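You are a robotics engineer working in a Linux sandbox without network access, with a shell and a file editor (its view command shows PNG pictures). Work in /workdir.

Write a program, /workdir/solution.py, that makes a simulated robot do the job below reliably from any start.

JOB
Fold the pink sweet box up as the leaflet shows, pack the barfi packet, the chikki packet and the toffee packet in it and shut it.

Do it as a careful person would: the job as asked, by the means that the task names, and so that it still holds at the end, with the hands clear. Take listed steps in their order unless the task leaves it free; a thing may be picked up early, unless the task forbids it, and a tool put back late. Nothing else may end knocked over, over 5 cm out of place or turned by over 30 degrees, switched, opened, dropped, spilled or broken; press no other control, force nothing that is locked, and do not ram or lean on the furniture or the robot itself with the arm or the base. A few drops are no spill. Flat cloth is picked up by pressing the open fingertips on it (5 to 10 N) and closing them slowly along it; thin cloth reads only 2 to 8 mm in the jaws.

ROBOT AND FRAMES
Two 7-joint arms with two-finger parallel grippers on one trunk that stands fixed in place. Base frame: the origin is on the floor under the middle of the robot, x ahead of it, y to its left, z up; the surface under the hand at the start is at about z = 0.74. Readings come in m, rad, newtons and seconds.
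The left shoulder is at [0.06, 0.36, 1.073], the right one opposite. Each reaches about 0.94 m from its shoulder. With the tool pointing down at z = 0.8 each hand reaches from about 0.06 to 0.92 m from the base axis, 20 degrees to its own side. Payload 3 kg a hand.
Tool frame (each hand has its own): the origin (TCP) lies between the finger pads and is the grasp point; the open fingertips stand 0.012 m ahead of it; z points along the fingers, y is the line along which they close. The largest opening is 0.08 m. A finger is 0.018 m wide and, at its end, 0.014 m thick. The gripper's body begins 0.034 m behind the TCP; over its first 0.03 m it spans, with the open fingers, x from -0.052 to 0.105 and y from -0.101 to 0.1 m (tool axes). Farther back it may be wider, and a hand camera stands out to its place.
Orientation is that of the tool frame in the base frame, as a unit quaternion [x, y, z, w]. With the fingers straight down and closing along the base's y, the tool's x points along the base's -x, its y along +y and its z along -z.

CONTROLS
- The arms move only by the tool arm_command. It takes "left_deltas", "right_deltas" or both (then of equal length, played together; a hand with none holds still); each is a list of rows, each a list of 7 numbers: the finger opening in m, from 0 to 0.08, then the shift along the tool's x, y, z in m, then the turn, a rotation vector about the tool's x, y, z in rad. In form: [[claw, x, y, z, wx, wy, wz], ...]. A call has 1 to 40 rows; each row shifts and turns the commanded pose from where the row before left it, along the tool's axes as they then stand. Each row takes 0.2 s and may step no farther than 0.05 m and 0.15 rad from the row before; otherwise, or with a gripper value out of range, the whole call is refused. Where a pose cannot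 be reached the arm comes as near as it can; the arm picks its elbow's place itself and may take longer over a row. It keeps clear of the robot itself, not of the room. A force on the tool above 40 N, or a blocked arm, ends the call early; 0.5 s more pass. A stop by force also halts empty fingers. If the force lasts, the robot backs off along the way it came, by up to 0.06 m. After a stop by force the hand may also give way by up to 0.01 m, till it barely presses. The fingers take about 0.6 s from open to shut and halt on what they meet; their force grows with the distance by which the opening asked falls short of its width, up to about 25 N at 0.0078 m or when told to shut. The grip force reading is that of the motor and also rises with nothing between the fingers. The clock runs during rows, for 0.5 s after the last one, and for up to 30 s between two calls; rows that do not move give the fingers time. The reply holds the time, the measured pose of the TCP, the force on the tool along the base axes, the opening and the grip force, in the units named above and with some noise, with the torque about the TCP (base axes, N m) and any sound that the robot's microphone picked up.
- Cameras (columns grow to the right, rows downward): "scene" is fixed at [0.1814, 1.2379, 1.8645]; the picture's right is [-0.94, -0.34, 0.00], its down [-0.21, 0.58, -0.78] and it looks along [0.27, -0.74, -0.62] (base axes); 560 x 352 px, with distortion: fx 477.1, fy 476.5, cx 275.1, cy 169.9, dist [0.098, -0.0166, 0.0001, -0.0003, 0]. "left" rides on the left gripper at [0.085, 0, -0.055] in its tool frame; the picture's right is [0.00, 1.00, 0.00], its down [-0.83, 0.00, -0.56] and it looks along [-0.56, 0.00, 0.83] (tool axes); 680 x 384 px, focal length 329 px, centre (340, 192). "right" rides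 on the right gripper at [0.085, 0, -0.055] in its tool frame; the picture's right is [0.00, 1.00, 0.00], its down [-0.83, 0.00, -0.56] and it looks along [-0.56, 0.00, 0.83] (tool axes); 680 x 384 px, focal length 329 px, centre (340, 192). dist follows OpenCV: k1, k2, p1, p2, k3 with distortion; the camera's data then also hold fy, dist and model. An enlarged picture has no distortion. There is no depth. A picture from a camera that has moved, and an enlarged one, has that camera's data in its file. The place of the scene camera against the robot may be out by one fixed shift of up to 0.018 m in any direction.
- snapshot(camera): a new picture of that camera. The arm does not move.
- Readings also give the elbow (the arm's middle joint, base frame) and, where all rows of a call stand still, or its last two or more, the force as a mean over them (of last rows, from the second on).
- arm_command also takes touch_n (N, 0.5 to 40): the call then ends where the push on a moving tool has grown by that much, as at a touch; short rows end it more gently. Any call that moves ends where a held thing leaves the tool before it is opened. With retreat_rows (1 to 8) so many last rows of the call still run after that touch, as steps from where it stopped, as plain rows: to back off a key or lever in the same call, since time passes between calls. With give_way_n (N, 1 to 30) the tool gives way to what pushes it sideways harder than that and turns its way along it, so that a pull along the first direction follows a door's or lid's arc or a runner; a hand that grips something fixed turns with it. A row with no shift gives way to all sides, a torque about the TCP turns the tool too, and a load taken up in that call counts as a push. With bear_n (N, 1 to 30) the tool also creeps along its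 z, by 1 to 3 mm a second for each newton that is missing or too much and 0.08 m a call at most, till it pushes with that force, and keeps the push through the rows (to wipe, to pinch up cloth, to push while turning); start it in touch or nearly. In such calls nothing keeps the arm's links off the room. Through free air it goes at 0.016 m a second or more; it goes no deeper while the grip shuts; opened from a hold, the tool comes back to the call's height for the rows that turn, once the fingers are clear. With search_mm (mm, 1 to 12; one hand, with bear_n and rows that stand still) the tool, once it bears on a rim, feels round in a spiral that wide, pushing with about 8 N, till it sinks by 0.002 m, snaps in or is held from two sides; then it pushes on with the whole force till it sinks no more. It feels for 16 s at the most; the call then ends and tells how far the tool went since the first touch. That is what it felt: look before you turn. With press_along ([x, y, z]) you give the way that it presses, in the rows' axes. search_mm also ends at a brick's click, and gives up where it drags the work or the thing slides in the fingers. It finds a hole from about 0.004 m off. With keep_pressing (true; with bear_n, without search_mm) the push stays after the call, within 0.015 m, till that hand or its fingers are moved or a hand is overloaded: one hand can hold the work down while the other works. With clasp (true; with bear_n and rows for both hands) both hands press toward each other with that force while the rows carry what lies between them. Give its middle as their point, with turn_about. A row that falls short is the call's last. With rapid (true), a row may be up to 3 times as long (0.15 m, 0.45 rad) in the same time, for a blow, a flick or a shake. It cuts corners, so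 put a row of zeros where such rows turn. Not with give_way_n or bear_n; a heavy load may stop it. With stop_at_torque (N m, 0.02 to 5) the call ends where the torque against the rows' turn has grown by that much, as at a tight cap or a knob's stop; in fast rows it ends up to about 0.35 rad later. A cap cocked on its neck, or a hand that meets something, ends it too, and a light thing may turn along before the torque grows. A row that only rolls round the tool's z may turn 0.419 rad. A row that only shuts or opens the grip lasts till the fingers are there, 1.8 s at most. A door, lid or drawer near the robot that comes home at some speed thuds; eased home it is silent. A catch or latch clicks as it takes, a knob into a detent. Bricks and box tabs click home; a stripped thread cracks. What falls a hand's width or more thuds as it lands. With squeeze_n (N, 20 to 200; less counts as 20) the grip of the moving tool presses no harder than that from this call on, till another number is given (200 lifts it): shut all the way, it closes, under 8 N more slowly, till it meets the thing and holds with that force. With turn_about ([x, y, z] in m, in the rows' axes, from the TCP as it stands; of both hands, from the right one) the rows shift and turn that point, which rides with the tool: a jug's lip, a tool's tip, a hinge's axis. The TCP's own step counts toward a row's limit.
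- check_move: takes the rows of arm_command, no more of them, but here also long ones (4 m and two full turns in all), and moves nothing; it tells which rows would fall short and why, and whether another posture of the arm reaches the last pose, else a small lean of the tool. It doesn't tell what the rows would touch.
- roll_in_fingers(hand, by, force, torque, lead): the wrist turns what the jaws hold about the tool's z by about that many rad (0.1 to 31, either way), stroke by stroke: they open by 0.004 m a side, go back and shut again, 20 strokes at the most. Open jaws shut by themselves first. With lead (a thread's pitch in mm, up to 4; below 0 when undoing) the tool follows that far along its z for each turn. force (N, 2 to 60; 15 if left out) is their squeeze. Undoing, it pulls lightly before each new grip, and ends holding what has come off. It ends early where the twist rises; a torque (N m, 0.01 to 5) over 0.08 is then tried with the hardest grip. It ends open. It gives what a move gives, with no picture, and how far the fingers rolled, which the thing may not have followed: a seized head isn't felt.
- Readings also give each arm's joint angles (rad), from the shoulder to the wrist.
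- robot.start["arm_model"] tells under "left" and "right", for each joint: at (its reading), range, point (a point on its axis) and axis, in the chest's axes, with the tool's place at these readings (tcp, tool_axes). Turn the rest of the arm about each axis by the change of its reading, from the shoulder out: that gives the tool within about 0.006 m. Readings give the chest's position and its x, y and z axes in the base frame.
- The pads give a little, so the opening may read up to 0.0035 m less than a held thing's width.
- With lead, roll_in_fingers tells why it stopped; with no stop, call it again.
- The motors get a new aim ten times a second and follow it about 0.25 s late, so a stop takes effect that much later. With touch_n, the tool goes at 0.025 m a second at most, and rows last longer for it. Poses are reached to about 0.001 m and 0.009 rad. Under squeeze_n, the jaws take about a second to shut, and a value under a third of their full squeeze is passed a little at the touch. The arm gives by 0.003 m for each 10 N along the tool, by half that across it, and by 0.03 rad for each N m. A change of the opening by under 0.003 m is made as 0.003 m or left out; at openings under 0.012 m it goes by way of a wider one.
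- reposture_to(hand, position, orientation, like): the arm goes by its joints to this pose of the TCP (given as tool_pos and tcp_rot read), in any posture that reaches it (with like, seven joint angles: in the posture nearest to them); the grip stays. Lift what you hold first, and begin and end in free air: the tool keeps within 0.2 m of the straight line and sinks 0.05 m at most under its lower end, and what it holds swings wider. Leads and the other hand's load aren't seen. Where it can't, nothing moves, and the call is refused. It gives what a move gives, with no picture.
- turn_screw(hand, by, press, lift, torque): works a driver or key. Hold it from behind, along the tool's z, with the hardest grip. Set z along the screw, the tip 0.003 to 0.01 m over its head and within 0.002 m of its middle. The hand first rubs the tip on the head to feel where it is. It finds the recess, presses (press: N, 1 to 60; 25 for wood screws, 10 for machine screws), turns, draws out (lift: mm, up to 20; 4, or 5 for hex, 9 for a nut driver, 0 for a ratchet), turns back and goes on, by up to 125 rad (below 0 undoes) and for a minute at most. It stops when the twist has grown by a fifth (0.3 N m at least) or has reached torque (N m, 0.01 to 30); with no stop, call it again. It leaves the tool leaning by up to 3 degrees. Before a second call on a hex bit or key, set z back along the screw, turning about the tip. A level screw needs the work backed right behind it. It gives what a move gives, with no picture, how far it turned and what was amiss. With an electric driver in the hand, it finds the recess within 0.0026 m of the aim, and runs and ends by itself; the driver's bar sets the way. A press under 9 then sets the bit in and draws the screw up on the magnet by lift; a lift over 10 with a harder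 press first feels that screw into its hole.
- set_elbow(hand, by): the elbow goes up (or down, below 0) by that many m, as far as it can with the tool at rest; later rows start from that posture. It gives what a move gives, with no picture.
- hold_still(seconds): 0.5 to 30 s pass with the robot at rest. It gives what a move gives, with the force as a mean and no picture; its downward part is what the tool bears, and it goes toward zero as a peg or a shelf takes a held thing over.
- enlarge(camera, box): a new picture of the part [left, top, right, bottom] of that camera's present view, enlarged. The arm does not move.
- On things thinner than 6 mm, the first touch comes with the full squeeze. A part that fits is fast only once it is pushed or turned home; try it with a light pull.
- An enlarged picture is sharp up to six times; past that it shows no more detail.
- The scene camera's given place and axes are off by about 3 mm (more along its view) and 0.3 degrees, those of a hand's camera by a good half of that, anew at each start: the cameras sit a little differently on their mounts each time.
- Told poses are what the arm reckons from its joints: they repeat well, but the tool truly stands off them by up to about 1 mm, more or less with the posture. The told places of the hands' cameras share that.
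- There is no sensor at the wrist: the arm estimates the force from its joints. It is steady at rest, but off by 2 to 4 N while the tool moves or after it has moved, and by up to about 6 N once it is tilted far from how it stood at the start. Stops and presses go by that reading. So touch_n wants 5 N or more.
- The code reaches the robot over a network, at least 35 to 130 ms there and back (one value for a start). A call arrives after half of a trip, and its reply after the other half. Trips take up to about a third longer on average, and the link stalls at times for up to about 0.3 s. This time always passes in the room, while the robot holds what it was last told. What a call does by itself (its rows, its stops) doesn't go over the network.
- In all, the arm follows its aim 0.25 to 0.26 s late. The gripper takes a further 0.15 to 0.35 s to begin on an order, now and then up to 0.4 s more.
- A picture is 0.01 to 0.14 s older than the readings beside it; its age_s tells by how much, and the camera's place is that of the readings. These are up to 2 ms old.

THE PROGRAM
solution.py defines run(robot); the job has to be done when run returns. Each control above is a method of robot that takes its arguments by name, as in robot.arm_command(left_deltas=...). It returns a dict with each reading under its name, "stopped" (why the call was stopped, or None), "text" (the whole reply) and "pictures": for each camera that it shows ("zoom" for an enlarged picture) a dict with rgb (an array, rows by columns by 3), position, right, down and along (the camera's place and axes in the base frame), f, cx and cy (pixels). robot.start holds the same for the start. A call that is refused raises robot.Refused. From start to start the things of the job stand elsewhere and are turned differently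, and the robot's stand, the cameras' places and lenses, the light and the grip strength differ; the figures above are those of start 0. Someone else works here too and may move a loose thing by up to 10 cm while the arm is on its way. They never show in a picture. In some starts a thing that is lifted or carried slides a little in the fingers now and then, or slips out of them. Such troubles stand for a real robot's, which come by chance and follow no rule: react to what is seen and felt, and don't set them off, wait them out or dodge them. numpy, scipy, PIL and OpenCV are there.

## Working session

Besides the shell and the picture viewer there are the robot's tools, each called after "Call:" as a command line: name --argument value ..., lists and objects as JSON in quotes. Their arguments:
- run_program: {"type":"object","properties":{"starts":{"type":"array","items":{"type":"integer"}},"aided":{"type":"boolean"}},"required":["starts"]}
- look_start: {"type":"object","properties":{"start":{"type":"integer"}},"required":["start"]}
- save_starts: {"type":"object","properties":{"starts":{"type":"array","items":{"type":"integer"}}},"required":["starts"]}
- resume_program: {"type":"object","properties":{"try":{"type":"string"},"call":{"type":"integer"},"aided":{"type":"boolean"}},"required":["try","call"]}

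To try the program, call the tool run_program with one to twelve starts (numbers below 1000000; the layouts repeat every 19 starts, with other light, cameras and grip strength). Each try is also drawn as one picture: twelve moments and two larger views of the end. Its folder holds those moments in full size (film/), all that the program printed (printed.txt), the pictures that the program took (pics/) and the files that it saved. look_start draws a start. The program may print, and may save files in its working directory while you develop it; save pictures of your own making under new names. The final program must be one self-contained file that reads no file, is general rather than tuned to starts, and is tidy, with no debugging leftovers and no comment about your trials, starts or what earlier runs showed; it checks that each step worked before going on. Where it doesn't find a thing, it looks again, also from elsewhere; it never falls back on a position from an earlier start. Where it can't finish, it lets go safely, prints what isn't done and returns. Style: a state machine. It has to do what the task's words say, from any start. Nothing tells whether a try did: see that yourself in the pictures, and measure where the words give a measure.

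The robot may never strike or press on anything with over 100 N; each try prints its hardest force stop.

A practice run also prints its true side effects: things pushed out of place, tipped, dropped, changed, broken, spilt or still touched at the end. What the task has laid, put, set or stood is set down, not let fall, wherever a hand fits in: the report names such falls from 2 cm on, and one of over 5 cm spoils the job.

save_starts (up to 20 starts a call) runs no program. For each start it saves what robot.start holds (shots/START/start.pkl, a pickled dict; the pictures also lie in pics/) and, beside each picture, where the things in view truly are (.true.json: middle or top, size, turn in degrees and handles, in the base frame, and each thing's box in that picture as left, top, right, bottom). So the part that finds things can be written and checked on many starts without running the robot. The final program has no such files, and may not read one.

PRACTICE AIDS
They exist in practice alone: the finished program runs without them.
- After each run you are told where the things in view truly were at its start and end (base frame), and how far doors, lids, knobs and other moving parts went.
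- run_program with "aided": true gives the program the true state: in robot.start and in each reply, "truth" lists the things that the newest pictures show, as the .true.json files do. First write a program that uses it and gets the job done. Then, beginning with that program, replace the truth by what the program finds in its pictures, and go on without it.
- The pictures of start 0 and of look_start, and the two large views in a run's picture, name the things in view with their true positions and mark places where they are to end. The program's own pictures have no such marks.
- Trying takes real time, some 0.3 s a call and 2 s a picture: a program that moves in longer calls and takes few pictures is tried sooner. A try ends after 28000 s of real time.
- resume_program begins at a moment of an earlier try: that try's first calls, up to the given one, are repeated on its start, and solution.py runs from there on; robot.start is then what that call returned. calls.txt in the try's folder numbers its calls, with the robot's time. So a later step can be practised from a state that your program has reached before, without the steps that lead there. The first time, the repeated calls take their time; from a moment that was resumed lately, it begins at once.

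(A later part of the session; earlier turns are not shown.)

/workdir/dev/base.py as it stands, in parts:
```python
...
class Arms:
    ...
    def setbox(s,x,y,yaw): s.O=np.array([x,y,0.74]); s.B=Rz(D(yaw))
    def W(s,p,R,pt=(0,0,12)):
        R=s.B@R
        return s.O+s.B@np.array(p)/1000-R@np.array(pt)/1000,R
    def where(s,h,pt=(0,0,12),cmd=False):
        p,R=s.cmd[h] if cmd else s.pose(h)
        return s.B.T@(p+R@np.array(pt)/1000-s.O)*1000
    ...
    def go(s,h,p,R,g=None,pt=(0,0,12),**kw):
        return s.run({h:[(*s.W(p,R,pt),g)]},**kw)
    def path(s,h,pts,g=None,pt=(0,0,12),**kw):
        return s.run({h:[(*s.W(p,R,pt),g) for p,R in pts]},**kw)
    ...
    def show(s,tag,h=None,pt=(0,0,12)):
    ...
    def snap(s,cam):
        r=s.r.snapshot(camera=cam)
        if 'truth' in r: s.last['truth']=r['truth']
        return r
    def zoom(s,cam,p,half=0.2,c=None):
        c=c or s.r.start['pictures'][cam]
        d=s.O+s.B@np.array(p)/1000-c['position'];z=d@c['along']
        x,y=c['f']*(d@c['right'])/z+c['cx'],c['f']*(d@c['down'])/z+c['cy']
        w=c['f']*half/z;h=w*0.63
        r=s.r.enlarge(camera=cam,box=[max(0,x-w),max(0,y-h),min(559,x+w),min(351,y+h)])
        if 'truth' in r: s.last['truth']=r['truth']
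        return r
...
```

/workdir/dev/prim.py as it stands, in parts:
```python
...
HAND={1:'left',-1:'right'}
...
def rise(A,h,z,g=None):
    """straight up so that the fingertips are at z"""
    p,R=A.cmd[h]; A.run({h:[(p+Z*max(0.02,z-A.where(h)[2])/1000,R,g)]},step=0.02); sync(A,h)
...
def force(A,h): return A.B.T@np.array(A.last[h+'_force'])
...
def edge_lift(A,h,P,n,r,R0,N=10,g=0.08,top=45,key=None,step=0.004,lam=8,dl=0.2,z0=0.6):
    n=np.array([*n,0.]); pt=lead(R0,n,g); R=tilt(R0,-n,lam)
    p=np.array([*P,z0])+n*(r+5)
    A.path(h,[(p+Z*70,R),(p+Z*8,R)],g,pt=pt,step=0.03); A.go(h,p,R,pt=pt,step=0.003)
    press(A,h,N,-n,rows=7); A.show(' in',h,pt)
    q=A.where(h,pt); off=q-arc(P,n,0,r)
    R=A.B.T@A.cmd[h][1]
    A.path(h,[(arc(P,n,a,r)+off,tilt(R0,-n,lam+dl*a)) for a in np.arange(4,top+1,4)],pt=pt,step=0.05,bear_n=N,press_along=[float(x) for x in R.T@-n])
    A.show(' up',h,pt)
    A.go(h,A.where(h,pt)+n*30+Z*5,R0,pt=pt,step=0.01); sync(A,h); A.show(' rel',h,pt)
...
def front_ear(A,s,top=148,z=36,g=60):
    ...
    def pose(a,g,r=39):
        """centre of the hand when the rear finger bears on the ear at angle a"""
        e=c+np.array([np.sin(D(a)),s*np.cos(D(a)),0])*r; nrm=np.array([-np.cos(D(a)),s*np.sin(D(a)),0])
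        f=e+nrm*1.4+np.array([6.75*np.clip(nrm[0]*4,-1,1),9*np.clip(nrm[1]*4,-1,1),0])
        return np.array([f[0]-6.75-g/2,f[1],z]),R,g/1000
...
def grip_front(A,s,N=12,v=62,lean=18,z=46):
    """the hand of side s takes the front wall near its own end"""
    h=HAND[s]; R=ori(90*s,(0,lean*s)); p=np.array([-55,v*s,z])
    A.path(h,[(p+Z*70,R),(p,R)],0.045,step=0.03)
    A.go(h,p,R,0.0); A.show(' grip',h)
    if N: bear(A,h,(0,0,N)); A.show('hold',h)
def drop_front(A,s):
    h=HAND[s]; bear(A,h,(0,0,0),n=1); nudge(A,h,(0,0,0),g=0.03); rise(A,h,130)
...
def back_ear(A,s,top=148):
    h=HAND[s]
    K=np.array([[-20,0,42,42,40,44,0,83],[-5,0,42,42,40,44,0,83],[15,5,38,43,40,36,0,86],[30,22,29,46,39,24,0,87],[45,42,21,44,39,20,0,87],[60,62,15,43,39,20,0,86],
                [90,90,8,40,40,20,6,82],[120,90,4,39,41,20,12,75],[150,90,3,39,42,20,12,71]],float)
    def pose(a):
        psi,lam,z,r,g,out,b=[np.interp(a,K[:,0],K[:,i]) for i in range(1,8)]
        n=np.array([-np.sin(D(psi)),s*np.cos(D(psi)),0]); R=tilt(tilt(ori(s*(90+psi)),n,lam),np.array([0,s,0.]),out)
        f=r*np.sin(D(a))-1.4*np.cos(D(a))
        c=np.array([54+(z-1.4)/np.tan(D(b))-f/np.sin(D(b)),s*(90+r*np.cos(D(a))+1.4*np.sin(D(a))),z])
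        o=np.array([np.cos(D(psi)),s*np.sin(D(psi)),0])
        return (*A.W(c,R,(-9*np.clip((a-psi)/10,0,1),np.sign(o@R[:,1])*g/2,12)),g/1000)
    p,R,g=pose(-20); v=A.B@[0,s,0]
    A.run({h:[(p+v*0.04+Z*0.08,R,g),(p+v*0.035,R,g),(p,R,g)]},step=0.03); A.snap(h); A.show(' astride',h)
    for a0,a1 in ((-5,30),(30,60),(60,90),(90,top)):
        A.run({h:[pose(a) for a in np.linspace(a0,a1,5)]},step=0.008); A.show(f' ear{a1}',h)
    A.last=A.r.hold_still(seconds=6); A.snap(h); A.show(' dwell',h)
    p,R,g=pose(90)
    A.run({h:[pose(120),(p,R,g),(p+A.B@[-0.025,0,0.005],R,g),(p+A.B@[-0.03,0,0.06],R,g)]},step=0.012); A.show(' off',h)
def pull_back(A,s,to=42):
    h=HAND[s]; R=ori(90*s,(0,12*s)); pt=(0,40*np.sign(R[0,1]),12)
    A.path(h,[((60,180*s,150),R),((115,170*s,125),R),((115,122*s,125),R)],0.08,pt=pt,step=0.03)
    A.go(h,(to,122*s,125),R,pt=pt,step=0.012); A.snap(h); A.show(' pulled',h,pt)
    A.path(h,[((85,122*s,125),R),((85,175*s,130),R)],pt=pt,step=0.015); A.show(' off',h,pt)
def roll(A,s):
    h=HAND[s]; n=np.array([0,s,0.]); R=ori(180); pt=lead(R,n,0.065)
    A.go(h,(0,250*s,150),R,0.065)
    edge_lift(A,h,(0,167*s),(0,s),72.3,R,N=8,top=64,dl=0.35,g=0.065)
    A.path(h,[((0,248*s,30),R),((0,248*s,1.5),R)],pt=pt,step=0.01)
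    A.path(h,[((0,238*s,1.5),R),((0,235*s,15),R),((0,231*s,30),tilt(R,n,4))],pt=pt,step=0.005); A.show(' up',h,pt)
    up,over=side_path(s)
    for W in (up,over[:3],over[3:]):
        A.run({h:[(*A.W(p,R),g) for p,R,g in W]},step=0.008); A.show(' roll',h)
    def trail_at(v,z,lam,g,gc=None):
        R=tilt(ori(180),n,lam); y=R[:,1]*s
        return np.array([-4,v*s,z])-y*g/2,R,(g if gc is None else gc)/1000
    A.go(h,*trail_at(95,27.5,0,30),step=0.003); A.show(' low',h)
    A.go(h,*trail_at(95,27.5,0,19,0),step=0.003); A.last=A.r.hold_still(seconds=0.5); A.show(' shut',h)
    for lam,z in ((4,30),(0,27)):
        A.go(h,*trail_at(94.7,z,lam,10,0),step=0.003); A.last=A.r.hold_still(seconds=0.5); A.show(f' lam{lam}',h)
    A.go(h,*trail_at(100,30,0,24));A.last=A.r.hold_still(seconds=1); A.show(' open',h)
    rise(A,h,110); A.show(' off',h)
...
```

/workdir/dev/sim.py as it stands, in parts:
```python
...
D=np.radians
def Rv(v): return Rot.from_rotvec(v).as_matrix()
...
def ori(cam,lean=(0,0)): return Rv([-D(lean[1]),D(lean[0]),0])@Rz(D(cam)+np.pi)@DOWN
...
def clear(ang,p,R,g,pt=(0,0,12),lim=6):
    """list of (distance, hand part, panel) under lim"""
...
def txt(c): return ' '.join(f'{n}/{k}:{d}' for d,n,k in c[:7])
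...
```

Call:
resume_program --try "028_start0" --call 77 --aided true

```text
start 0: the program ran to its end; ended at 294 s after 77 calls; force stops 0; side effects: sweet box front is still touched; picture: runs/029_start0/film.png
truly, at the start (base frame, m): pink sweet box middle [0.569, 0.142, 0.741], turned -101.0 degrees; barfi packet middle [0.665, -0.184, 0.758], turned 156.0 degrees; pink sweet box inside top [0.573, 0.141, 0.743], turned -101.0 degrees; chikki packet middle [0.631, -0.262, 0.758], turned 156.0 degrees; toffee packet middle [0.596, -0.34, 0.758], turned 156.0 degrees; pink sweet box back wall middle [0.657, 0.125, 0.741], turned to -0.0 degrees (shut 90.0, open 0.0); pink sweet box left back ear middle [0.677, 0.237, 0.741], turned to 0.0 degrees (shut 90.0, open 0.0); pink sweet box left outer wall middle [0.593, 0.269, 0.741], turned to -0.0 degrees (shut 90.0, open 0.0); pink sweet box lid middle [0.744, 0.109, 0.741], turned to -0.0 degrees (shut 90.0, open 0.0); pink sweet box left lid wing middle [0.763, 0.215, 0.741], turned to 0.0 degrees (shut 90.0, open 0.0); pink sweet box left wall top middle [0.6, 0.307, 0.741], turned to 0.0 degrees (shut 90.0, open 0.0); pink sweet box front wall middle [0.481, 0.158, 0.741], turned to 0.0 degrees (shut 90.0, open 0.0); pink sweet box right back ear middle [0.635, 0.014, 0.741], turned to 0.0 degrees (shut 90.0, open 0.0); pink sweet box left front ear middle [0.504, 0.27, 0.741], turned to -0.0 degrees (shut 90.0, open 0.0); pink sweet box left inner wall middle [0.607, 0.344, 0.741], turned to 0.0 degrees (shut 90.0, open 0.0); pink sweet box right outer wall middle [0.545, 0.015, 0.741], turned to -0.0 degrees (shut 90.0, open 0.0)
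truly, at the end (base frame, m): pink sweet box middle [0.586, 0.15, 0.742], turned -90.0 degrees; barfi packet middle [0.665, -0.184, 0.758], turned 156.0 degrees; pink sweet box inside top [0.59, 0.15, 0.743], turned -90.0 degrees; pink sweet box left front ear middle [0.555, 0.241, 0.776], turned to 85.8 degrees (shut 90.0, open 0.0); pink sweet box front wall middle [0.531, 0.15, 0.777], turned to 89.3 degrees (shut 90.0, open 0.0); pink sweet box right lid wing middle [0.65, 0.042, 0.864], turned to 1.2 degrees (shut 90.0, open 0.0); pink sweet box right front ear middle [0.555, 0.058, 0.776], turned to 86.7 degrees (shut 90.0, open 0.0); pink sweet box left back ear middle [0.619, 0.242, 0.778], turned to 84.5 degrees (shut 90.0, open 0.0); pink sweet box left outer wall middle [0.585, 0.279, 0.742], turned to 0.4 degrees (shut 90.0, open 0.0); pink sweet box right back ear middle [0.643, 0.036, 0.775], turned to -0.6 degrees (shut 90.0, open 0.0); pink sweet box lid middle [0.65, 0.15, 0.864], turned to 1.3 degrees (shut 90.0, open 0.0); pink sweet box left wall top middle [0.585, 0.318, 0.742], turned to 0.0 degrees (shut 90.0, open 0.0); pink sweet box right outer wall middle [0.586, 0.021, 0.742], turned to 0.0 degrees (shut 90.0, open 0.0); pink sweet box back wall middle [0.643, 0.15, 0.777], turned to 84.5 degrees (shut 90.0, open 0.0); pink sweet box tuck flap middle [0.656, 0.15, 0.948], turned to 0.7 degrees (shut 90.0, open 0.0); pink sweet box right wall top middle [0.586, -0.018, 0.742], turned to -0.2 degrees (shut 90.0, open 0.0)
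truly, parts that move: pink sweet box back wall turns from 90 (shut) to 0 (open) degrees: -0 at the start, -0 to 145.2 on the way, 84.5 at the end; pink sweet box left back ear turns from 90 (shut) to 0 (open) degrees: 0 at the start, -20.2 to 145.2 on the way, 84.5 at the end; pink sweet box left outer wall turns from 90 (shut) to 0 (open) degrees: -0 at the start, -0 to 0.4 on the way, 0.4 at the end; pink sweet box lid turns from 90 (shut) to 0 (open) degrees: -0 at the start, -0.2 to 2.7 on the way, 1.3 at the end; pink sweet box left lid wing turns from 90 (shut) to 0 (open) degrees: 0 at the start, -1.4 to 0 on the way, -1.3 at the end; pink sweet box left wall top turns from 90 (shut) to 0 (open) degrees: 0 at the start, 0 to 0 on the way, 0 at the end; pink sweet box front wall turns from 90 (shut) to 0 (open) degrees: 0 at the start, 0 to 90.1 on the way, 89.3 at the end; pink sweet box right back ear turns from 90 (shut) to 0 (open) degrees: 0 at the start, -20.2 to 0 on the way, -0.6 at the end
```

```bash
cd /workdir; d=$(ls -d runs/*|tail -1); grep -v 'stopped in row' $d/log.txt
```

```text
 astride t=148.2 l [ 52.4 127.6  41.6] F[-0.5  1.9 -0.8] g44.0 e[0 0 0] F=89.1 lbe=-5.5 lfe=-1.0 lw=-0.5 rbe=-7.4 rfe=-1.0 box[ 2 -3  2] -1 0
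 ear30 t=150.5 l [ 25.2 127.7  42.3] F[ 1.7  2.8 -0.1] g23.8 e[0 0 0] B=93.7 F=89.3 lbe=22.0 lfe=-1.0 lw=-1.1 rbe=-7.4 rfe=-1.0 box[ 1 -2  2] 0 0
 ear60 t=152.8 l [ 19.8 103.6  43. ] F[2.7 2.5 0.7] g20.0 e[0 0 0] B=87.6 F=89.3 lbe=56.9 lfe=-1.0 lw=-1.3 rbe=-7.4 rfe=-1.0 box[ 1 -2  1] 0 0
 ear90 t=154.4 l [19.3 83.4 40.5] F[-1.   3.4  0. ] g20.0 e[0 0 1] B=84.8 F=89.3 lbe=86.1 lfe=-1.0 lw=-1.4 rbe=-7.4 rfe=-1.0 box[ 1 -2  1] 0 0
 ear148 t=156.8 l [33.4 46.4 40.6] F[-0.5  2.9 -0.4] g20.0 e[0 0 1] B=71.4 F=89.3 lbe=145.2 lfe=-1.0 lw=-1.4 rfe=-1.0 box[ 1 -2  1] 0 0
 dwell t=163.3 l [33.3 46.6 40.7] F[-0.3  2.8 -0.4] g20.0 e[0 0 0] B=71.2 F=89.3 lbe=144.7 lfe=-1.0 lw=-1.4 rbe=-7.4 box[ 1 -2  1] 0 0
 off t=166.4 l [-10.6  82.3 100.1] F[-0.8  0.9 -0.2] g19.8 e[0 0 0] B=71.2 F=89.3 lbe=84.7 lfe=-1.0 lw=-1.4 rbe=-7.4 box[ 1 -2  1] 0 0
 swept t=174.9 l [-48.4  81.7  35.9] F[0.4 2.  0.1] g59.7 e[0 0 0] B=71.2 F=89.2 lbe=84.7 lfe=116.0 lw=-1.4 rbe=-7.4 box[ 1 -2  1] 0 0
 shut t=177.5 l [-43.   67.1  36. ] F[ 0.4 -0.1  0. ] g23.5 e[0 0 0] B=71.2 F=89.3 lbe=84.7 lfe=146.4 lw=-1.4 rbe=-7.4 box[ 1 -2  2] 0 0
 dwell t=185.1 l [-43.   67.2  36. ] F[ 0.5 -0.3  0. ] g23.5 e[0 0 0] B=71.2 F=89.3 lbe=84.7 lfe=146.3 lw=-1.4 rbe=-7.4 box[ 1 -2  2] 0 0
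 open t=188.0 l [-45.  113.1  35.9] F[-0.1  0.   1.5] g40.5 e[0 0 0] B=71.2 F=89.2 lbe=84.7 lfe=85.9 lw=-1.4 rbe=-7.4 box[ 1 -2  2] 0 0
 off t=189.4 l [-44.8 113.2  99.2] F[ 2.6 -0.6 -0.4] g40.5 e[0 0 0] B=71.2 F=89.2 lbe=84.7 lfe=85.9 lw=-1.4 rbe=-7.4 box[ 1 -2  1] 0 0
swap t=196.1 F=83.2 lbe=84.7 lfe=85.9 lw=-1.4 rbe=-7.4 rfe=-1.0 box[ 0 -3  1] 0 0
 grip t=199.4 l [-54.7  62.3  46.3] F[1.7 0.2 0.7] g3.0 e[0 0 0] B=71.0 F=89.0 lbe=84.7 lfe=85.9 lw=-1.4 rfe=-1.0 box[ 0 -1  2] 0 0
hold t=201.1 l [-54.5  62.2  45.5] F[-0.2  0.6 12.1] g3.0 e[0 0 0] B=71.0 F=89.6 lbe=84.7 lfe=85.9 lw=-1.4 rfe=-1.0 box[ 0 -1  2] 0 0
 astride t=203.5 r [  55.6 -131.8   44.6] F[ 4.4 -6.5  3.2] g44.2 e[ 0 -1 -1] B=76.3 F=89.9 lbe=84.6 lfe=85.9 lw=-1.3 rbe=-3.8 rfe=-1.0 box[5 6 2] 5 0
 ear30 t=205.7 r [  25.1 -126.3   43.1] F[ 0.6  0.9 -0.6] g24.3 e[0 0 0] B=80.4 F=89.6 lbe=84.6 lfe=85.8 lw=-1.3 rbe=-0.6 rfe=-1.0 box[1 2 2] 1 0
 ear60 t=208.1 r [  19.3 -101.3   43.5] F[ 0.8 -0.8  0.9] g21.3 e[0 0 0] B=80.3 F=89.8 lbe=84.6 lfe=85.8 rbe=-0.6 rfe=-1.0 box[0 1 2] 1 0
 ear90 t=210.2 r [ 17.9 -80.3  41.6] F[0.2 1.2 0.5] g21.3 e[0 0 0] B=80.3 F=89.7 lbe=84.6 lfe=85.8 rbe=-0.6 rfe=-1.0 box[0 1 2] 1 0
 ear148 t=213.1 r [ 33.7 -45.3  41.5] F[0.2 0.9 0.6] g21.3 e[0 0 0] B=73.1 F=89.8 lbe=84.6 lfe=85.8 rbe=-0.6 rfe=-1.0 box[0 1 2] 1 0
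 dwell t=219.7 r [ 33.7 -45.5  41.5] F[0.1 0.8 0.6] g21.3 e[0 0 0] B=73.1 F=89.7 T=0.7 lbe=84.6 lfe=85.8 lw=-1.3 rbe=-0.6 box[0 1 2] 1 0
 off t=222.7 r [-10.5 -81.7 101.9] F[ 1.7  1.  -0.7] g21.3 e[0 0 0] B=73.1 F=89.7 T=0.7 lbe=84.6 lfe=85.8 lw=-1.3 rbe=-0.6 box[0 1 2] 1 0
 swept t=231.2 r [-49.  -81.2  36.7] F[ 1.3 -1.3  1.4] g60.5 e[0 0 0] B=73.1 F=89.6 T=0.7 lbe=84.6 lfe=85.8 lw=-1.3 rbe=-0.6 box[1 1 2] 1 0
 shut t=233.8 r [-43.2 -66.8  36.6] F[-1.2 -1.4  0.4] g24.0 e[0 0 0] B=73.1 F=89.8 T=0.7 lbe=84.5 lfe=85.8 lw=-1.3 rbe=-0.6 box[0 1 2] 0 0
 dwell t=241.3 r [-43.  -66.8  36.6] F[-1.2 -0.4  0.3] g24.0 e[0 0 0] B=73.1 F=89.8 T=0.7 lbe=84.5 lfe=85.8 lw=-1.3 rbe=-0.6 box[0 1 2] 1 0
 open t=244.2 r [ -44.8 -111.7   36.9] F[1.1 3.2 2. ] g40.0 e[0 0 0] B=73.1 F=89.6 T=0.7 lbe=84.5 lfe=85.8 lw=-1.3 rbe=-0.6 box[0 1 1] 0 0
 off t=245.6 r [ -45.3 -112.6   98.7] F[1.6 0.5 2. ] g40.0 e[0 0 0] B=73.1 F=89.6 T=0.7 lbe=84.5 lfe=85.8 lw=-1.3 rbe=-0.6 box[0 1 2] 0 0
 pulled t=250.0 r [  42.7 -122.   126.6] F[ 2.7 -0.2  0.2] g80.0 e[0 0 0] B=92.6 F=90.1 L=2.7 lbe=84.5 lfe=85.8 lw=-1.3 rbe=-0.6 rfe=86.7 rw=5.8 box[0 0 2] 0 1
 off t=252.1 r [  84.6 -174.8  131. ] F[0.5 1.7 0.8] g80.0 e[0 0 0] B=85.1 F=89.6 L=1.4 lbe=84.5 lfe=85.8 lw=-1.3 rbe=-0.6 rw=1.3 box[0 0 1] 0 0
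ears t=252.1 B=85.1 F=89.6 L=1.4 lbe=84.5 lfe=85.8 lw=-1.3 rbe=-0.6 rw=1.3 box[0 0 2] 0 0
 in t=260.2 r [   0.9 -227.3    2.8] F[ 0.6 -2.3  2.7] g64.5 e[0 0 0] B=84.8 F=89.6 L=1.4 lbe=84.5 lfe=85.8 lw=-1.3 box[0 0 2] 0 0
 up t=264.2 r [   0.5 -145.5   58.8] F[-0.1  0.7  1.2] g65.0 e[0 0 0] B=84.8 F=89.6 lbe=84.5 lfe=85.8 lw=-1.3 rbe=-0.6 rfe=86.7 rw=1.2 box[0 0 1] 0 0
 rel t=265.9 r [   0.  -175.    63.6] F[-0.1  1.4  2.2] g65.0 e[0 0 0] B=84.8 F=89.6 lbe=84.5 lfe=85.8 lw=-1.3 rbe=-0.6 rfe=86.7 rw=1.2 box[0 0 2] 0 0
 up t=271.0 r [   0.8 -230.9   30. ] F[ 0.2  2.2 -0.8] g65.0 e[0 0 0] B=84.8 F=89.6 L=1.4 lbe=84.5 lfe=85.8 lw=-1.3 box[0 0 2] 0 0
 roll t=276.4 r [  -3.3 -130.8   76. ] F[1.2 0.  0.3] g65.0 e[0 0 0] B=84.7 F=89.6 lbe=84.5 lfe=85.8 lw=-1.3 rbe=-0.6 rfe=86.7 rw=1.2 box[0 0 2] 0 0
 roll t=278.5 r [ -2.6 -74.2  70.1] F[ 1.9 -0.9 -2.1] g65.0 e[0 0 0] B=84.7 F=89.5 L=1.4 lbe=84.5 lfe=85.8 lw=-1.3 rbe=-0.6 rfe=86.7 rw=1.2 box[0 0 2] 0 0
 roll t=282.0 r [ -3.2 -83.2  38.6] F[0.8 1.6 1.6] g28.0 e[0 0 0] B=84.7 F=89.5 L=1.4 lbe=84.5 lfe=85.8 rbe=-0.6 rfe=86.7 rw=1.2 box[0 0 2] 0 0
 low t=283.4 r [ -3.1 -80.2  28. ] F[ 0.8 -0.1  2.4] g31.0 e[0 0 0] B=84.7 F=89.5 L=1.4 lbe=84.5 lfe=85.8 rbe=-0.6 rfe=86.7 rw=1.2 box[0 0 2] 0 0
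 shut t=285.9 r [ -3.1 -86.8  27.8] F[-1.2 -1.6  2.5] g3.0 e[0 0 0] B=84.7 F=89.4 L=1.4 lbe=84.5 lfe=85.8 rbe=-0.6 rfe=93.1 rw=1.2 box[0 0 2] 0 0
 lam4 t=287.9 r [ -2.8 -90.5  29.3] F[ 1.   1.5 -5.4] g3.5 e[-1  0  0] B=84.5 F=88.8 L=1.3 lbe=84.5 lfe=85.8 rbe=-0.6 rfe=88.3 rw=1.2 box[1 0 2] 0 0
 lam0 t=289.9 r [ -2.7 -90.2  28. ] F[2.1 0.  1.6] g2.7 e[0 0 0] B=84.5 F=89.2 L=1.3 lbe=84.5 lfe=85.8 rbe=-0.6 rfe=90.0 rw=1.2 box[0 0 2] 0 0
 open t=292.8 r [ -2.7 -88.1  30.2] F[ 0.1  0.1 -1. ] g23.8 e[0 0 0] B=84.5 F=89.3 L=1.3 lbe=84.5 lfe=85.8 rbe=-0.6 rfe=86.7 rw=1.2 box[1 0 2] 0 0
 off t=294.1 r [ -3.1 -88.8 110. ] F[-0.6 -0.6 -1.2] g23.8 e[0 0 0] B=84.5 F=89.3 L=1.3 T=0.7 lbe=84.5 lfe=85.8 rbe=-0.6 rfe=86.7 rw=1.2 box[1 0 2] 0 0
end t=294.1 B=84.5 F=89.3 L=1.3 T=0.7 lbe=84.5 lfe=85.8 rbe=-0.6 rfe=86.7 rw=1.2 box[1 0 1] 0 0
```

```bash
cd /workdir; cat > dev/t1.py <<'E'
from sim import *
Z=np.array([0,0,1.])
def tilt(R,n,a): return Rv(np.cross(Z,n)*D(a))@R
for B in (68,71,78,85):
  for lam,z,v in ((42,42,130),(44,43,132),(46,45,133),(48,46,133)):
    R=ori(90,(0,lam))
    print(B,lam,z,v,txt(clear({'B':B,'lbe':-7,'F':90},(50,v,z),R,80,lim=16)))
E
cd dev; python t1.py
```

```text
68 42 42 130 body2/lw:3.2 cam/li:7.6 tip+/lbe:8.3 cam/table:10.4 body/lw:10.9 shank+/lbe:13.3
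68 44 43 132 cam/li:4.8 body2/lw:7.4 cam/table:7.5 tip+/lbe:8.4 body/lw:13.5 shank+/lbe:14.4
68 46 45 133 cam/li:2.9 cam/table:5.6 tip+/lbe:8.4 body2/lw:10.7 body/lw:14.7 shank+/lbe:15.7
68 48 46 133 cam/li:-0.0 cam/table:2.8 tip+/lbe:8.2 body2/lw:13.0 body/lw:15.8
71 42 42 130 body2/lw:4.2 cam/li:7.6 cam/table:10.4 tip+/lbe:11.1 body/lw:12.0 shank+/lbe:15.1
71 44 43 132 cam/li:4.8 cam/table:7.5 body2/lw:7.9 tip+/lbe:11.2 body/lw:14.7 shank+/lbe:16.0
71 46 45 133 cam/li:2.9 cam/table:5.6 body2/lw:10.8 tip+/lbe:11.1 body/lw:15.9
71 48 46 133 cam/li:-0.0 cam/table:2.8 tip+/lbe:11.1 body2/lw:13.1
78 42 42 130 box/lw:4.9 body2/lw:6.5 cam/li:7.6 cam/table:10.4 body/lw:14.3
78 44 43 132 cam/li:4.8 box/lw:5.6 cam/table:7.5 body2/lw:9.8
78 46 45 133 cam/li:2.9 cam/table:5.6 box/lw:6.2 body2/lw:12.0
78 48 46 133 cam/li:-0.0 cam/table:2.8 box/lw:6.6 body2/lw:14.0
85 42 42 130 box/lw:-7.6 cam/li:7.6 body2/lw:7.8 cam/table:10.4 body/lw:15.5
85 44 43 132 box/lw:-7.3 cam/li:4.8 cam/table:7.5 body2/lw:11.1
85 46 45 133 box/lw:-7.1 cam/li:2.9 cam/table:5.6 body2/lw:13.0
85 48 46 133 box/lw:-5.9 cam/li:-0.0 cam/table:2.8 body2/lw:14.9
```

```bash
cd /workdir; python - <<'E'
s=open('dev/prim.py').read()
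s=s.replace('''    p,R,g=pose(-20); v=A.B@[0,s,0]
    A.run({h:[(p+v*0.04+Z*0.08,R,g),(p+v*0.035,R,g),(p,R,g)]},step=0.03); A.snap(h); A.show(' astride',h)
''','''    R=ori(90*s,(0,42*s))
    A.path(h,[((42,170*s,120),R),((42,162*s,46),R),((42,130*s,42),R)],0.08,step=0.025); A.snap(h); A.show(' astride',h)
    A.go(h,(42,130*s,42),R,0.044)
''')
s=s.replace('''    A.path(h,[(p+Z*70,R),(p+Z*8,R)],g,pt=pt,step=0.03); A.go(h,p,R,pt=pt,step=0.003)
''','''    A.path(h,[(p+Z*70,R),(p+Z*8,R)],g,pt=pt,step=0.03); A.go(h,p-Z*3,R,pt=pt,step=0.003); A.show(' table',h,pt)
    p[2]=A.where(h,pt)[2]-0.2; A.go(h,p,R,pt=pt); A.show(' level',h,pt)
''')
s=s.replace('''    A.path(h,[((0,248*s,30),R),((0,248*s,1.5),R)]''','''    A.snap(h); A.show(' lifted',h)
    A.path(h,[((0,248*s,30),R),((0,248*s,1.5),R)]''')
open('dev/prim.py','w').write(s)
E
grep -n "" runs/029_start0/calls.txt | sed -n 100,112p
cat > dev/p1.py <<'E'
def run(robot):
    A=Arms(robot); A.setbox(0.585,0.15,0); A.grip['left']=0; A.grip['right']=0.03
    back_ear(A,-1,top=151); A.go('right',(-70,-130,120),ori(-90)); front_ear(A,-1); A.snap('right')
    pull_back(A,-1); A.snap('scene'); A.snap('left'); A.show('ears')
    roll(A,-1); A.snap('left'); A.snap('right'); A.snap('scene'); A.show('end')
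E
cat dev/base.py dev/prim.py dev/p1.py > solution.py
```

```text
100:100 196.1 s arm_command
101:101 196.2 s snapshot
102:102 196.2 s snapshot
103:103 197.8 s arm_command
104:104 199.4 s arm_command
105:105 200.3 s arm_command
106:106 201.1 s arm_command
107:107 203.5 s arm_command
108:108 203.5 s snapshot
109:109 205.7 s arm_command
110:110 208.1 s arm_command
111:111 210.2 s arm_command
112:112 213.1 s arm_command
```

Call:
resume_program --try "029_start0" --call 106 --aided true

```text
start 0: the program ran to its end; ended at 296 s after 51 calls; force stops 0; side effects: sweet box front is still touched; picture: runs/030_start0/film.png
truly, at the start (base frame, m): pink sweet box middle [0.569, 0.142, 0.741], turned -101.0 degrees; barfi packet middle [0.665, -0.184, 0.758], turned 156.0 degrees; pink sweet box inside top [0.573, 0.141, 0.743], turned -101.0 degrees; chikki packet middle [0.631, -0.262, 0.758], turned 156.0 degrees; toffee packet middle [0.596, -0.34, 0.758], turned 156.0 degrees; pink sweet box back wall middle [0.657, 0.125, 0.741], turned to -0.0 degrees (shut 90.0, open 0.0); pink sweet box left back ear middle [0.677, 0.237, 0.741], turned to 0.0 degrees (shut 90.0, open 0.0); pink sweet box left outer wall middle [0.593, 0.269, 0.741], turned to -0.0 degrees (shut 90.0, open 0.0); pink sweet box lid middle [0.744, 0.109, 0.741], turned to -0.0 degrees (shut 90.0, open 0.0); pink sweet box left lid wing middle [0.763, 0.215, 0.741], turned to 0.0 degrees (shut 90.0, open 0.0); pink sweet box left wall top middle [0.6, 0.307, 0.741], turned to 0.0 degrees (shut 90.0, open 0.0); pink sweet box front wall middle [0.481, 0.158, 0.741], turned to 0.0 degrees (shut 90.0, open 0.0); pink sweet box right back ear middle [0.635, 0.014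, 0.741], turned to 0.0 degrees (shut 90.0, open 0.0); pink sweet box left front ear middle [0.504, 0.27, 0.741], turned to -0.0 degrees (shut 90.0, open 0.0); pink sweet box left inner wall middle [0.607, 0.344, 0.741], turned to 0.0 degrees (shut 90.0, open 0.0); pink sweet box right outer wall middle [0.545, 0.015, 0.741], turned to -0.0 degrees (shut 90.0, open 0.0)
truly, at the end (base frame, m): pink sweet box middle [0.585, 0.149, 0.742], turned -90.0 degrees; barfi packet middle [0.665, -0.184, 0.758], turned 156.0 degrees; pink sweet box inside top [0.589, 0.149, 0.743], turned -90.0 degrees; pink sweet box left front ear middle [0.555, 0.241, 0.776], turned to 85.9 degrees (shut 90.0, open 0.0); pink sweet box right wall top middle [0.585, 0.059, 0.813], turned to 74.7 degrees (shut 90.0, open 0.0); pink sweet box right lid wing middle [0.648, 0.041, 0.864], turned to 1.4 degrees (shut 90.0, open 0.0); pink sweet box front wall middle [0.531, 0.149, 0.777], turned to 89.4 degrees (shut 90.0, open 0.0); pink sweet box right inner wall middle [0.585, 0.063, 0.779], turned to 104.5 degrees (shut 90.0, open 0.0); pink sweet box right outer wall middle [0.585, 0.056, 0.777], turned to 89.8 degrees (shut 90.0, open 0.0); pink sweet box right front ear middle [0.555, 0.059, 0.776], turned to 89.5 degrees (shut 90.0, open 0.0); pink sweet box right back ear middle [0.618, 0.059, 0.777], turned to 89.5 degrees (shut 90.0, open 0.0); pink sweet box left back ear middle [0.618, 0.241, 0.777], turned to 84.6 degrees (shut 90.0, open 0.0); pink sweet box left outer wall middle [0.585, 0.278, 0.742], turned to 0.0 degrees (shut 90.0, open 0.0); pink sweet box lid middle [0.649, 0.149, 0.865], turned to 1.1 degrees (shut 90.0, open 0.0); pink sweet box left wall top middle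 [0.585, 0.317, 0.742], turned to 0.0 degrees (shut 90.0, open 0.0); pink sweet box back wall middle [0.642, 0.149, 0.777], turned to 85.1 degrees (shut 90.0, open 0.0)
truly, parts that move: pink sweet box back wall turns from 90 (shut) to 0 (open) degrees: -0 at the start, -0 to 93.7 on the way, 85.1 at the end; pink sweet box left back ear turns from 90 (shut) to 0 (open) degrees: 0 at the start, -7.4 to 145.2 on the way, 84.6 at the end; pink sweet box left outer wall turns from 90 (shut) to 0 (open) degrees: -0 at the start, -0 to 0.1 on the way, 0 at the end; pink sweet box lid turns from 90 (shut) to 0 (open) degrees: -0 at the start, -0.4 to 2.4 on the way, 1.1 at the end; pink sweet box left lid wing turns from 90 (shut) to 0 (open) degrees: 0 at the start, -1.4 to 0 on the way, -1.3 at the end; pink sweet box left wall top turns from 90 (shut) to 0 (open) degrees: 0 at the start, 0 to 0 on the way, 0 at the end; pink sweet box front wall turns from 90 (shut) to 0 (open) degrees: 0 at the start, 0 to 90.2 on the way, 89.4 at the end; pink sweet box right back ear turns from 90 (shut) to 0 (open) degrees: 0 at the start, -7.4 to 149.5 on the way, 89.5 at the end
```

```bash
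cd /workdir; d=$(ls -d runs/*|tail -1); grep -v 'stopped in row' $d/log.txt
```

```text
 astride t=203.4 r [  41.7 -129.7   42.2] F[2.8 0.5 0.4] g80.0 e[0 0 0] B=71.0 F=89.5 lbe=84.7 lfe=85.9 rbe=-7.4 rfe=-1.0 box[ 0 -1  2] 0 0
 ear30 t=206.7 r [  25.2 -126.6   43.2] F[ 2.3 -0.5  0.2] g24.5 e[0 0 0] B=92.2 F=89.7 lbe=84.7 lfe=85.9 rbe=21.2 rfe=-1.0 rw=-1.0 box[-1 -2  2] 0 0
 ear60 t=209.0 r [  19.  -101.8   43.4] F[ 1.3 -0.5  1.6] g19.0 e[0 0 0] B=87.4 F=89.6 lbe=84.7 lfe=85.9 rbe=61.7 rfe=-1.0 rw=-1.3 box[ 0 -1  2] 0 0
 ear90 t=211.2 r [ 19.4 -82.   41.4] F[ 0.8 -1.4  2.3] g19.0 e[0 0 0] B=84.2 F=89.5 lbe=84.7 lfe=85.9 rbe=91.4 rfe=-1.0 rw=-1.3 box[ 0 -1  1] 0 0
 ear151 t=214.2 r [ 34.6 -44.2  41.3] F[-0.4 -1.2  0.8] g19.0 e[0 0 0] B=68.8 F=89.5 lbe=84.7 lfe=85.9 rbe=149.5 rfe=-1.0 rw=-1.3 box[ 0 -1  2] 0 0
 dwell t=220.7 r [ 35.  -43.8  41.3] F[ 0.  -1.   0.9] g19.0 e[0 0 0] B=67.8 F=89.5 lbe=84.7 lfe=85.9 lw=-1.3 rbe=149.3 rw=-1.3 box[ 0 -1  2] 0 0
 off t=224.0 r [-10.7 -81.7 101. ] F[ 0.1 -0.1 -0.3] g19.0 e[0 0 0] B=68.2 F=89.5 lbe=84.7 lfe=85.9 lw=-1.3 rbe=87.5 rw=-1.3 box[ 0 -1  2] 0 0
 swept t=232.6 r [-49.1 -80.1  36.1] F[ 1.2 -0.4  0. ] g60.0 e[0 0 0] B=68.2 F=89.3 lbe=84.6 lfe=85.9 lw=-1.3 rbe=87.5 rw=-1.3 box[1 0 2] 1 0
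 shut t=235.2 r [-43.7 -65.7  36.6] F[ 0.4  0.3 -0.4] g23.5 e[0 0 0] B=68.3 F=89.5 lbe=84.6 lfe=85.9 lw=-1.3 rbe=87.5 rw=-1.3 box[1 0 2] 0 0
 dwell t=242.8 r [-43.7 -65.8  36.5] F[ 0.1  0.7 -0.7] g23.5 e[0 0 0] B=68.3 F=89.5 lbe=84.6 lfe=85.9 lw=-1.3 rbe=87.5 rw=-1.3 box[1 0 2] 0 0
 open t=245.7 r [ -45.3 -112.5   36.3] F[1.9 1.5 2.4] g39.5 e[0 0 0] B=68.3 F=89.4 lbe=84.6 lfe=85.9 lw=-1.3 rbe=87.5 rw=-1.3 box[ 0 -1  2] 0 0
 off t=247.8 r [ -44.3 -112.4   98.6] F[0.3 1.  1.9] g39.5 e[0 0 0] B=68.3 F=89.4 lbe=84.6 lfe=85.9 lw=-1.3 rbe=87.5 rw=-1.3 box[ 0 -1  1] 0 0
 pulled t=253.0 r [  42.4 -122.5  126.4] F[3.8 2.1 1.7] g79.8 e[0 0 0] B=92.5 F=90.2 L=2.4 lbe=84.6 lfe=85.9 lw=-1.3 rbe=87.5 rfe=87.3 rw=6.2 box[ 0 -1  2] 0 1
 off t=255.0 r [  84.9 -174.2  131. ] F[0.9 0.8 0.8] g79.5 e[0 0 0] B=85.3 F=89.6 L=1.4 lbe=84.6 lfe=85.9 lw=-1.3 rbe=87.5 rw=1.4 box[ 0 -1  2] 0 0
ears t=255.0 B=85.3 F=89.6 L=1.4 lbe=84.6 lfe=85.9 lw=-1.3 rbe=87.5 rw=1.4 box[ 0 -1  2] 0 0
 table t=261.4 r [  -0.3 -243.4    0.1] F[-2.8  0.2  5.9] g64.5 e[1 0 0] B=85.2 F=89.5 L=1.4 lbe=84.6 lfe=85.9 lw=-1.3 box[ 0 -1  2] 0 0
 level t=262.2 r [  -0.4 -243.6    1. ] F[-1.8  0.2  1.6] g64.5 e[0 0 0] B=85.2 F=89.5 L=1.4 lbe=84.6 lfe=85.9 lw=-1.3 box[ 0 -1  2] 0 0
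 in t=264.1 r [   0.4 -238.4    0.8] F[-0.6 -6.7  2. ] g63.3 e[0 0 0] B=85.1 F=89.6 L=1.4 lbe=84.6 lfe=85.9 lw=-1.3 box[0 0 1] 0 0
 up t=267.9 r [  -0.1 -201.4   68.5] F[ 0.9 -2.8  0.5] g64.0 e[0 0 0] B=85.0 F=89.7 L=1.4 lbe=84.6 lfe=85.9 lw=-1.3 ri=18.7 ro=1.4 rt=41.4 rw=1.4 box[0 1 2] 0 0
 rel t=269.5 r [  -1.  -230.5   73. ] F[-1.1  1.5  0.7] g64.5 e[0 0 0] B=84.9 F=89.7 L=1.4 lbe=84.6 lfe=85.9 lw=-1.3 rfe=87.3 ri=3.8 rt=14.9 box[0 1 2] 0 0
 lifted t=269.5 r [  -1.  -276.5   73.1] F[-1.1  1.5  0.7] g64.5 e[0 0 0] B=84.9 F=89.7 L=1.4 lbe=84.6 lfe=85.9 lw=-1.3 rfe=87.3 ri=3.8 rt=14.9 box[0 1 2] 0 0
 up t=274.0 r [   0.7 -231.8   29.6] F[ 0.4  0.3 -0.5] g64.5 e[0 0 0] B=84.9 F=89.6 L=1.4 lbe=84.6 lfe=85.9 lw=-1.3 ri=6.5 ro=2.0 rt=19.0 box[0 0 1] 0 0
 roll t=279.4 r [  -3.  -130.9   75.5] F[ 0.6 -0.7  0.5] g64.5 e[0 0 0] B=84.5 F=89.6 lbe=84.6 lfe=85.9 lw=-1.3 rbe=87.5 rfe=87.3 ri=16.8 ro=45.2 rt=69.6 rw=1.4 box[0 0 1] 0 0
 roll t=281.6 r [ -3.3 -74.5  69.4] F[ 1.4 -0.8  0.2] g65.0 e[0 0 0] B=84.4 F=89.6 L=1.3 lbe=84.6 lfe=85.9 rbe=88.8 rfe=89.2 ri=11.2 ro=86.1 rt=62.6 rw=1.4 box[0 0 1] 0 0
 roll t=284.1 r [ -3.3 -83.5  38.6] F[-1.   2.3  3.3] g28.0 e[0 0 0] B=84.8 F=89.5 L=1.1 lbe=84.6 lfe=85.9 rbe=89.4 rfe=89.5 ri=60.7 ro=89.5 rt=94.7 rw=1.4 box[0 0 1] 0 0
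 low t=285.5 r [ -3.5 -80.4  28.1] F[0.2 0.8 4.5] g31.0 e[0 0 0] B=84.9 F=89.5 L=1.1 lbe=84.6 lfe=85.9 rbe=89.3 rfe=89.4 ri=60.9 ro=89.1 rt=94.5 rw=1.4 box[0 0 1] 0 0
 shut t=287.5 r [ -2.7 -87.1  29.3] F[-2.3 -1.   8.1] g14.3 e[0 0 0] B=85.2 F=89.4 L=1.1 lbe=84.6 lfe=85.9 rbe=90.0 rfe=90.0 ri=101.0 ro=90.3 rt=71.7 rw=1.4 box[0 0 1] 0 0
 lam4 t=289.5 r [ -3.1 -89.7  29.8] F[-1.5  3.6  0.6] g9.5 e[-1  0  0] B=85.1 F=89.4 L=1.1 lbe=84.6 lfe=85.9 rbe=89.5 rfe=89.5 ri=111.9 ro=90.0 rt=68.1 rw=1.4 box[ 0 -1  1] 0 0
 lam0 t=291.6 r [ -3.  -90.5  29.6] F[-3.5 -0.4  7.5] g9.2 e[0 0 0] B=85.1 F=89.4 L=1.1 lbe=84.6 lfe=85.9 rbe=89.5 rfe=89.5 ri=108.0 ro=90.0 rt=72.1 rw=1.4 box[ 0 -1  1] 0 0
 open t=294.4 r [ -3.2 -88.6  29.6] F[0.1 1.  0.7] g24.3 e[0 0 0] B=85.1 F=89.4 L=1.1 lbe=84.6 lfe=85.9 rbe=89.5 rfe=89.5 ri=104.8 ro=89.8 rt=74.4 rw=1.4 box[ 0 -1  1] 0 0
 off t=296.1 r [ -3.2 -88.7 110.2] F[-0.9  0.5  0.7] g24.3 e[0 0 0] B=85.1 F=89.4 L=1.1 lbe=84.6 lfe=85.9 rbe=89.5 rfe=89.5 ri=104.5 ro=89.8 rt=74.7 rw=1.4 box[ 0 -1  2] 0 0
end t=296.1 B=85.1 F=89.4 L=1.1 lbe=84.6 lfe=85.9 rbe=89.5 rfe=89.5 ri=104.5 ro=89.8 rt=74.7 rw=1.4 box[ 0 -1  2] 0 0
```

```bash
cd /workdir; tail -3 runs/030_start0/calls.txt
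cat >> dev/prim.py <<'E'
def seat(A,s,N=20):
    h=HAND[s]; R=ori(180)
    A.path(h,[((-3,88*s,100),R)],0.0); A.go(h,(-3,88*s,79),R,step=0.01)
    for z in (74,72,70,68,66):
        A.go(h,(-3,88*s,z),R,step=0.003); A.show(f' seat{z}',h)
        if 'click' in str(A.last.get('heard')) or force(A,h)[2]>N: break
    rise(A,h,110); A.show(' off',h)
E
cat > dev/p1.py <<'E'
def run(robot):
    A=Arms(robot); A.setbox(0.585,0.15,0); A.grip['left']=0; A.grip['right']=0.024
    seat(A,-1); A.snap('left')
    A.go('right',(-55,-110,130),ori(-90,(0,-18)),0.045)
    drop_front(A,1); A.go('left',(-40,170,140),ori(120)); A.snap('scene'); A.snap('right'); A.show('swap')
    grip_front(A,-1)
    roll(A,1); seat(A,1); A.snap('right'); A.snap('left')
    drop_front(A,-1); A.run({'left':[(*A.W((-50,300,250),ori(180)),0.08)],'right':[(*A.W((-50,-250,250),ori(180)),0.08)]}); A.snap('scene'); A.zoom('scene',(20,0,70),0.2); A.show('end')
E
cat dev/base.py dev/prim.py dev/p1.py > solution.py
```

```text
155 296.1 s snapshot
156 296.2 s snapshot
157 296.3 s snapshot
```

Call:
resume_program --try "030_start0" --call 154 --aided true

```text
start 0: the program crashed; ended at 369 s after 55 calls; force stops 0; side effects: none; picture: runs/031_start0/film.png
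truly, at the start (base frame, m): pink sweet box middle [0.569, 0.142, 0.741], turned -101.0 degrees; barfi packet middle [0.665, -0.184, 0.758], turned 156.0 degrees; pink sweet box inside top [0.573, 0.141, 0.743], turned -101.0 degrees; chikki packet middle [0.631, -0.262, 0.758], turned 156.0 degrees; toffee packet middle [0.596, -0.34, 0.758], turned 156.0 degrees; pink sweet box back wall middle [0.657, 0.125, 0.741], turned to -0.0 degrees (shut 90.0, open 0.0); pink sweet box left back ear middle [0.677, 0.237, 0.741], turned to 0.0 degrees (shut 90.0, open 0.0); pink sweet box left outer wall middle [0.593, 0.269, 0.741], turned to -0.0 degrees (shut 90.0, open 0.0); pink sweet box lid middle [0.744, 0.109, 0.741], turned to -0.0 degrees (shut 90.0, open 0.0); pink sweet box left lid wing middle [0.763, 0.215, 0.741], turned to 0.0 degrees (shut 90.0, open 0.0); pink sweet box left wall top middle [0.6, 0.307, 0.741], turned to 0.0 degrees (shut 90.0, open 0.0); pink sweet box front wall middle [0.481, 0.158, 0.741], turned to 0.0 degrees (shut 90.0, open 0.0); pink sweet box right back ear middle [0.635, 0.014, 0.741], turned to 0.0 degrees (shut 90.0, open 0.0); pink sweet box left front ear middle [0.504, 0.27, 0.741], turned to -0.0 degrees (shut 90.0, open 0.0); pink sweet box left inner wall middle [0.607, 0.344, 0.741], turned to 0.0 degrees (shut 90.0, open 0.0); pink sweet box right outer wall middle [0.545, 0.015, 0.741], turned to -0.0 degrees (shut 90.0, open 0.0)
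truly, at the end (base frame, m): pink sweet box middle [0.584, 0.149, 0.741], turned -90.0 degrees; barfi packet middle [0.665, -0.184, 0.758], turned 156.0 degrees; pink sweet box inside top [0.588, 0.149, 0.743], turned -90.0 degrees; chikki packet middle [0.63, -0.262, 0.758], turned 156.0 degrees; toffee packet middle [0.596, -0.339, 0.758], turned 156.0 degrees; pink sweet box right lid wing middle [0.638, 0.041, 0.864], turned to 1.3 degrees (shut 90.0, open 0.0); pink sweet box right wall top middle [0.584, 0.059, 0.813], turned to 81.6 degrees (shut 90.0, open 0.0); pink sweet box left lid wing middle [0.64, 0.257, 0.864], turned to -1.3 degrees (shut 90.0, open 0.0); pink sweet box tuck flap middle [0.638, 0.149, 0.949], turned to 0.7 degrees (shut 90.0, open 0.0); pink sweet box right outer wall middle [0.584, 0.056, 0.777], turned to 89.7 degrees (shut 90.0, open 0.0); pink sweet box right inner wall middle [0.584, 0.063, 0.779], turned to 97.8 degrees (shut 90.0, open 0.0); pink sweet box left wall top middle [0.584, 0.239, 0.813], turned to 89.2 degrees (shut 90.0, open 0.0); pink sweet box right back ear middle [0.615, 0.059, 0.776], turned to 89.5 degrees (shut 90.0, open 0.0); pink sweet box lid middle [0.639, 0.149, 0.865], turned to 0.8 degrees (shut 90.0, open 0.0); pink sweet box left outer wall middle [0.584, 0.243, 0.777], turned to 89.6 degrees (shut 90.0, open 0.0); pink sweet box left front ear middle [0.554, 0.239, 0.776], turned to 89.5 degrees (shut 90.0, open 0.0)
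truly, parts that move: pink sweet box back wall turns from 90 (shut) to 0 (open) degrees: -0 at the start, -0 to 92.5 on the way, 89.3 at the end; pink sweet box left back ear turns from 90 (shut) to 0 (open) degrees: 0 at the start, 0 to 89.8 on the way, 89.5 at the end; pink sweet box left outer wall turns from 90 (shut) to 0 (open) degrees: -0 at the start, -0 to 90.3 on the way, 89.6 at the end; pink sweet box lid turns from 90 (shut) to 0 (open) degrees: -0 at the start, -0.4 to 2.4 on the way, 0.8 at the end; pink sweet box left lid wing turns from 90 (shut) to 0 (open) degrees: 0 at the start, -1.4 to 0 on the way, -1.3 at the end; pink sweet box left wall top turns from 90 (shut) to 0 (open) degrees: 0 at the start, 0 to 98.2 on the way, 89.2 at the end; pink sweet box front wall turns from 90 (shut) to 0 (open) degrees: 0 at the start, 0 to 90.2 on the way, 89.7 at the end; pink sweet box right back ear turns from 90 (shut) to 0 (open) degrees: 0 at the start, -7.4 to 149.5 on the way, 89.5 at the end
Traceback (most recent call last):
  File "solution.py", line 305, in run
    drop_front(A,-1); A.run({'left':[(*A.W((-50,300,250),ori(180)),0.08)],'right':[(*A.W((-50,-250,250),ori(180)),0.08)]}); A.snap('scene'); A.zoom('scene',(20,0,70),0.2); A.show('end')
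                                                                                                                                             ~~~~~~^^^^^^^^^^^^^^^^^^^^^^^
  File "solution.py", line 82, in zoom
    c=c or s.r.start['pictures'][cam]
           ~~~~~~~~~~~~~~~~~~~~~^^^^^
KeyError: 'scene'
```

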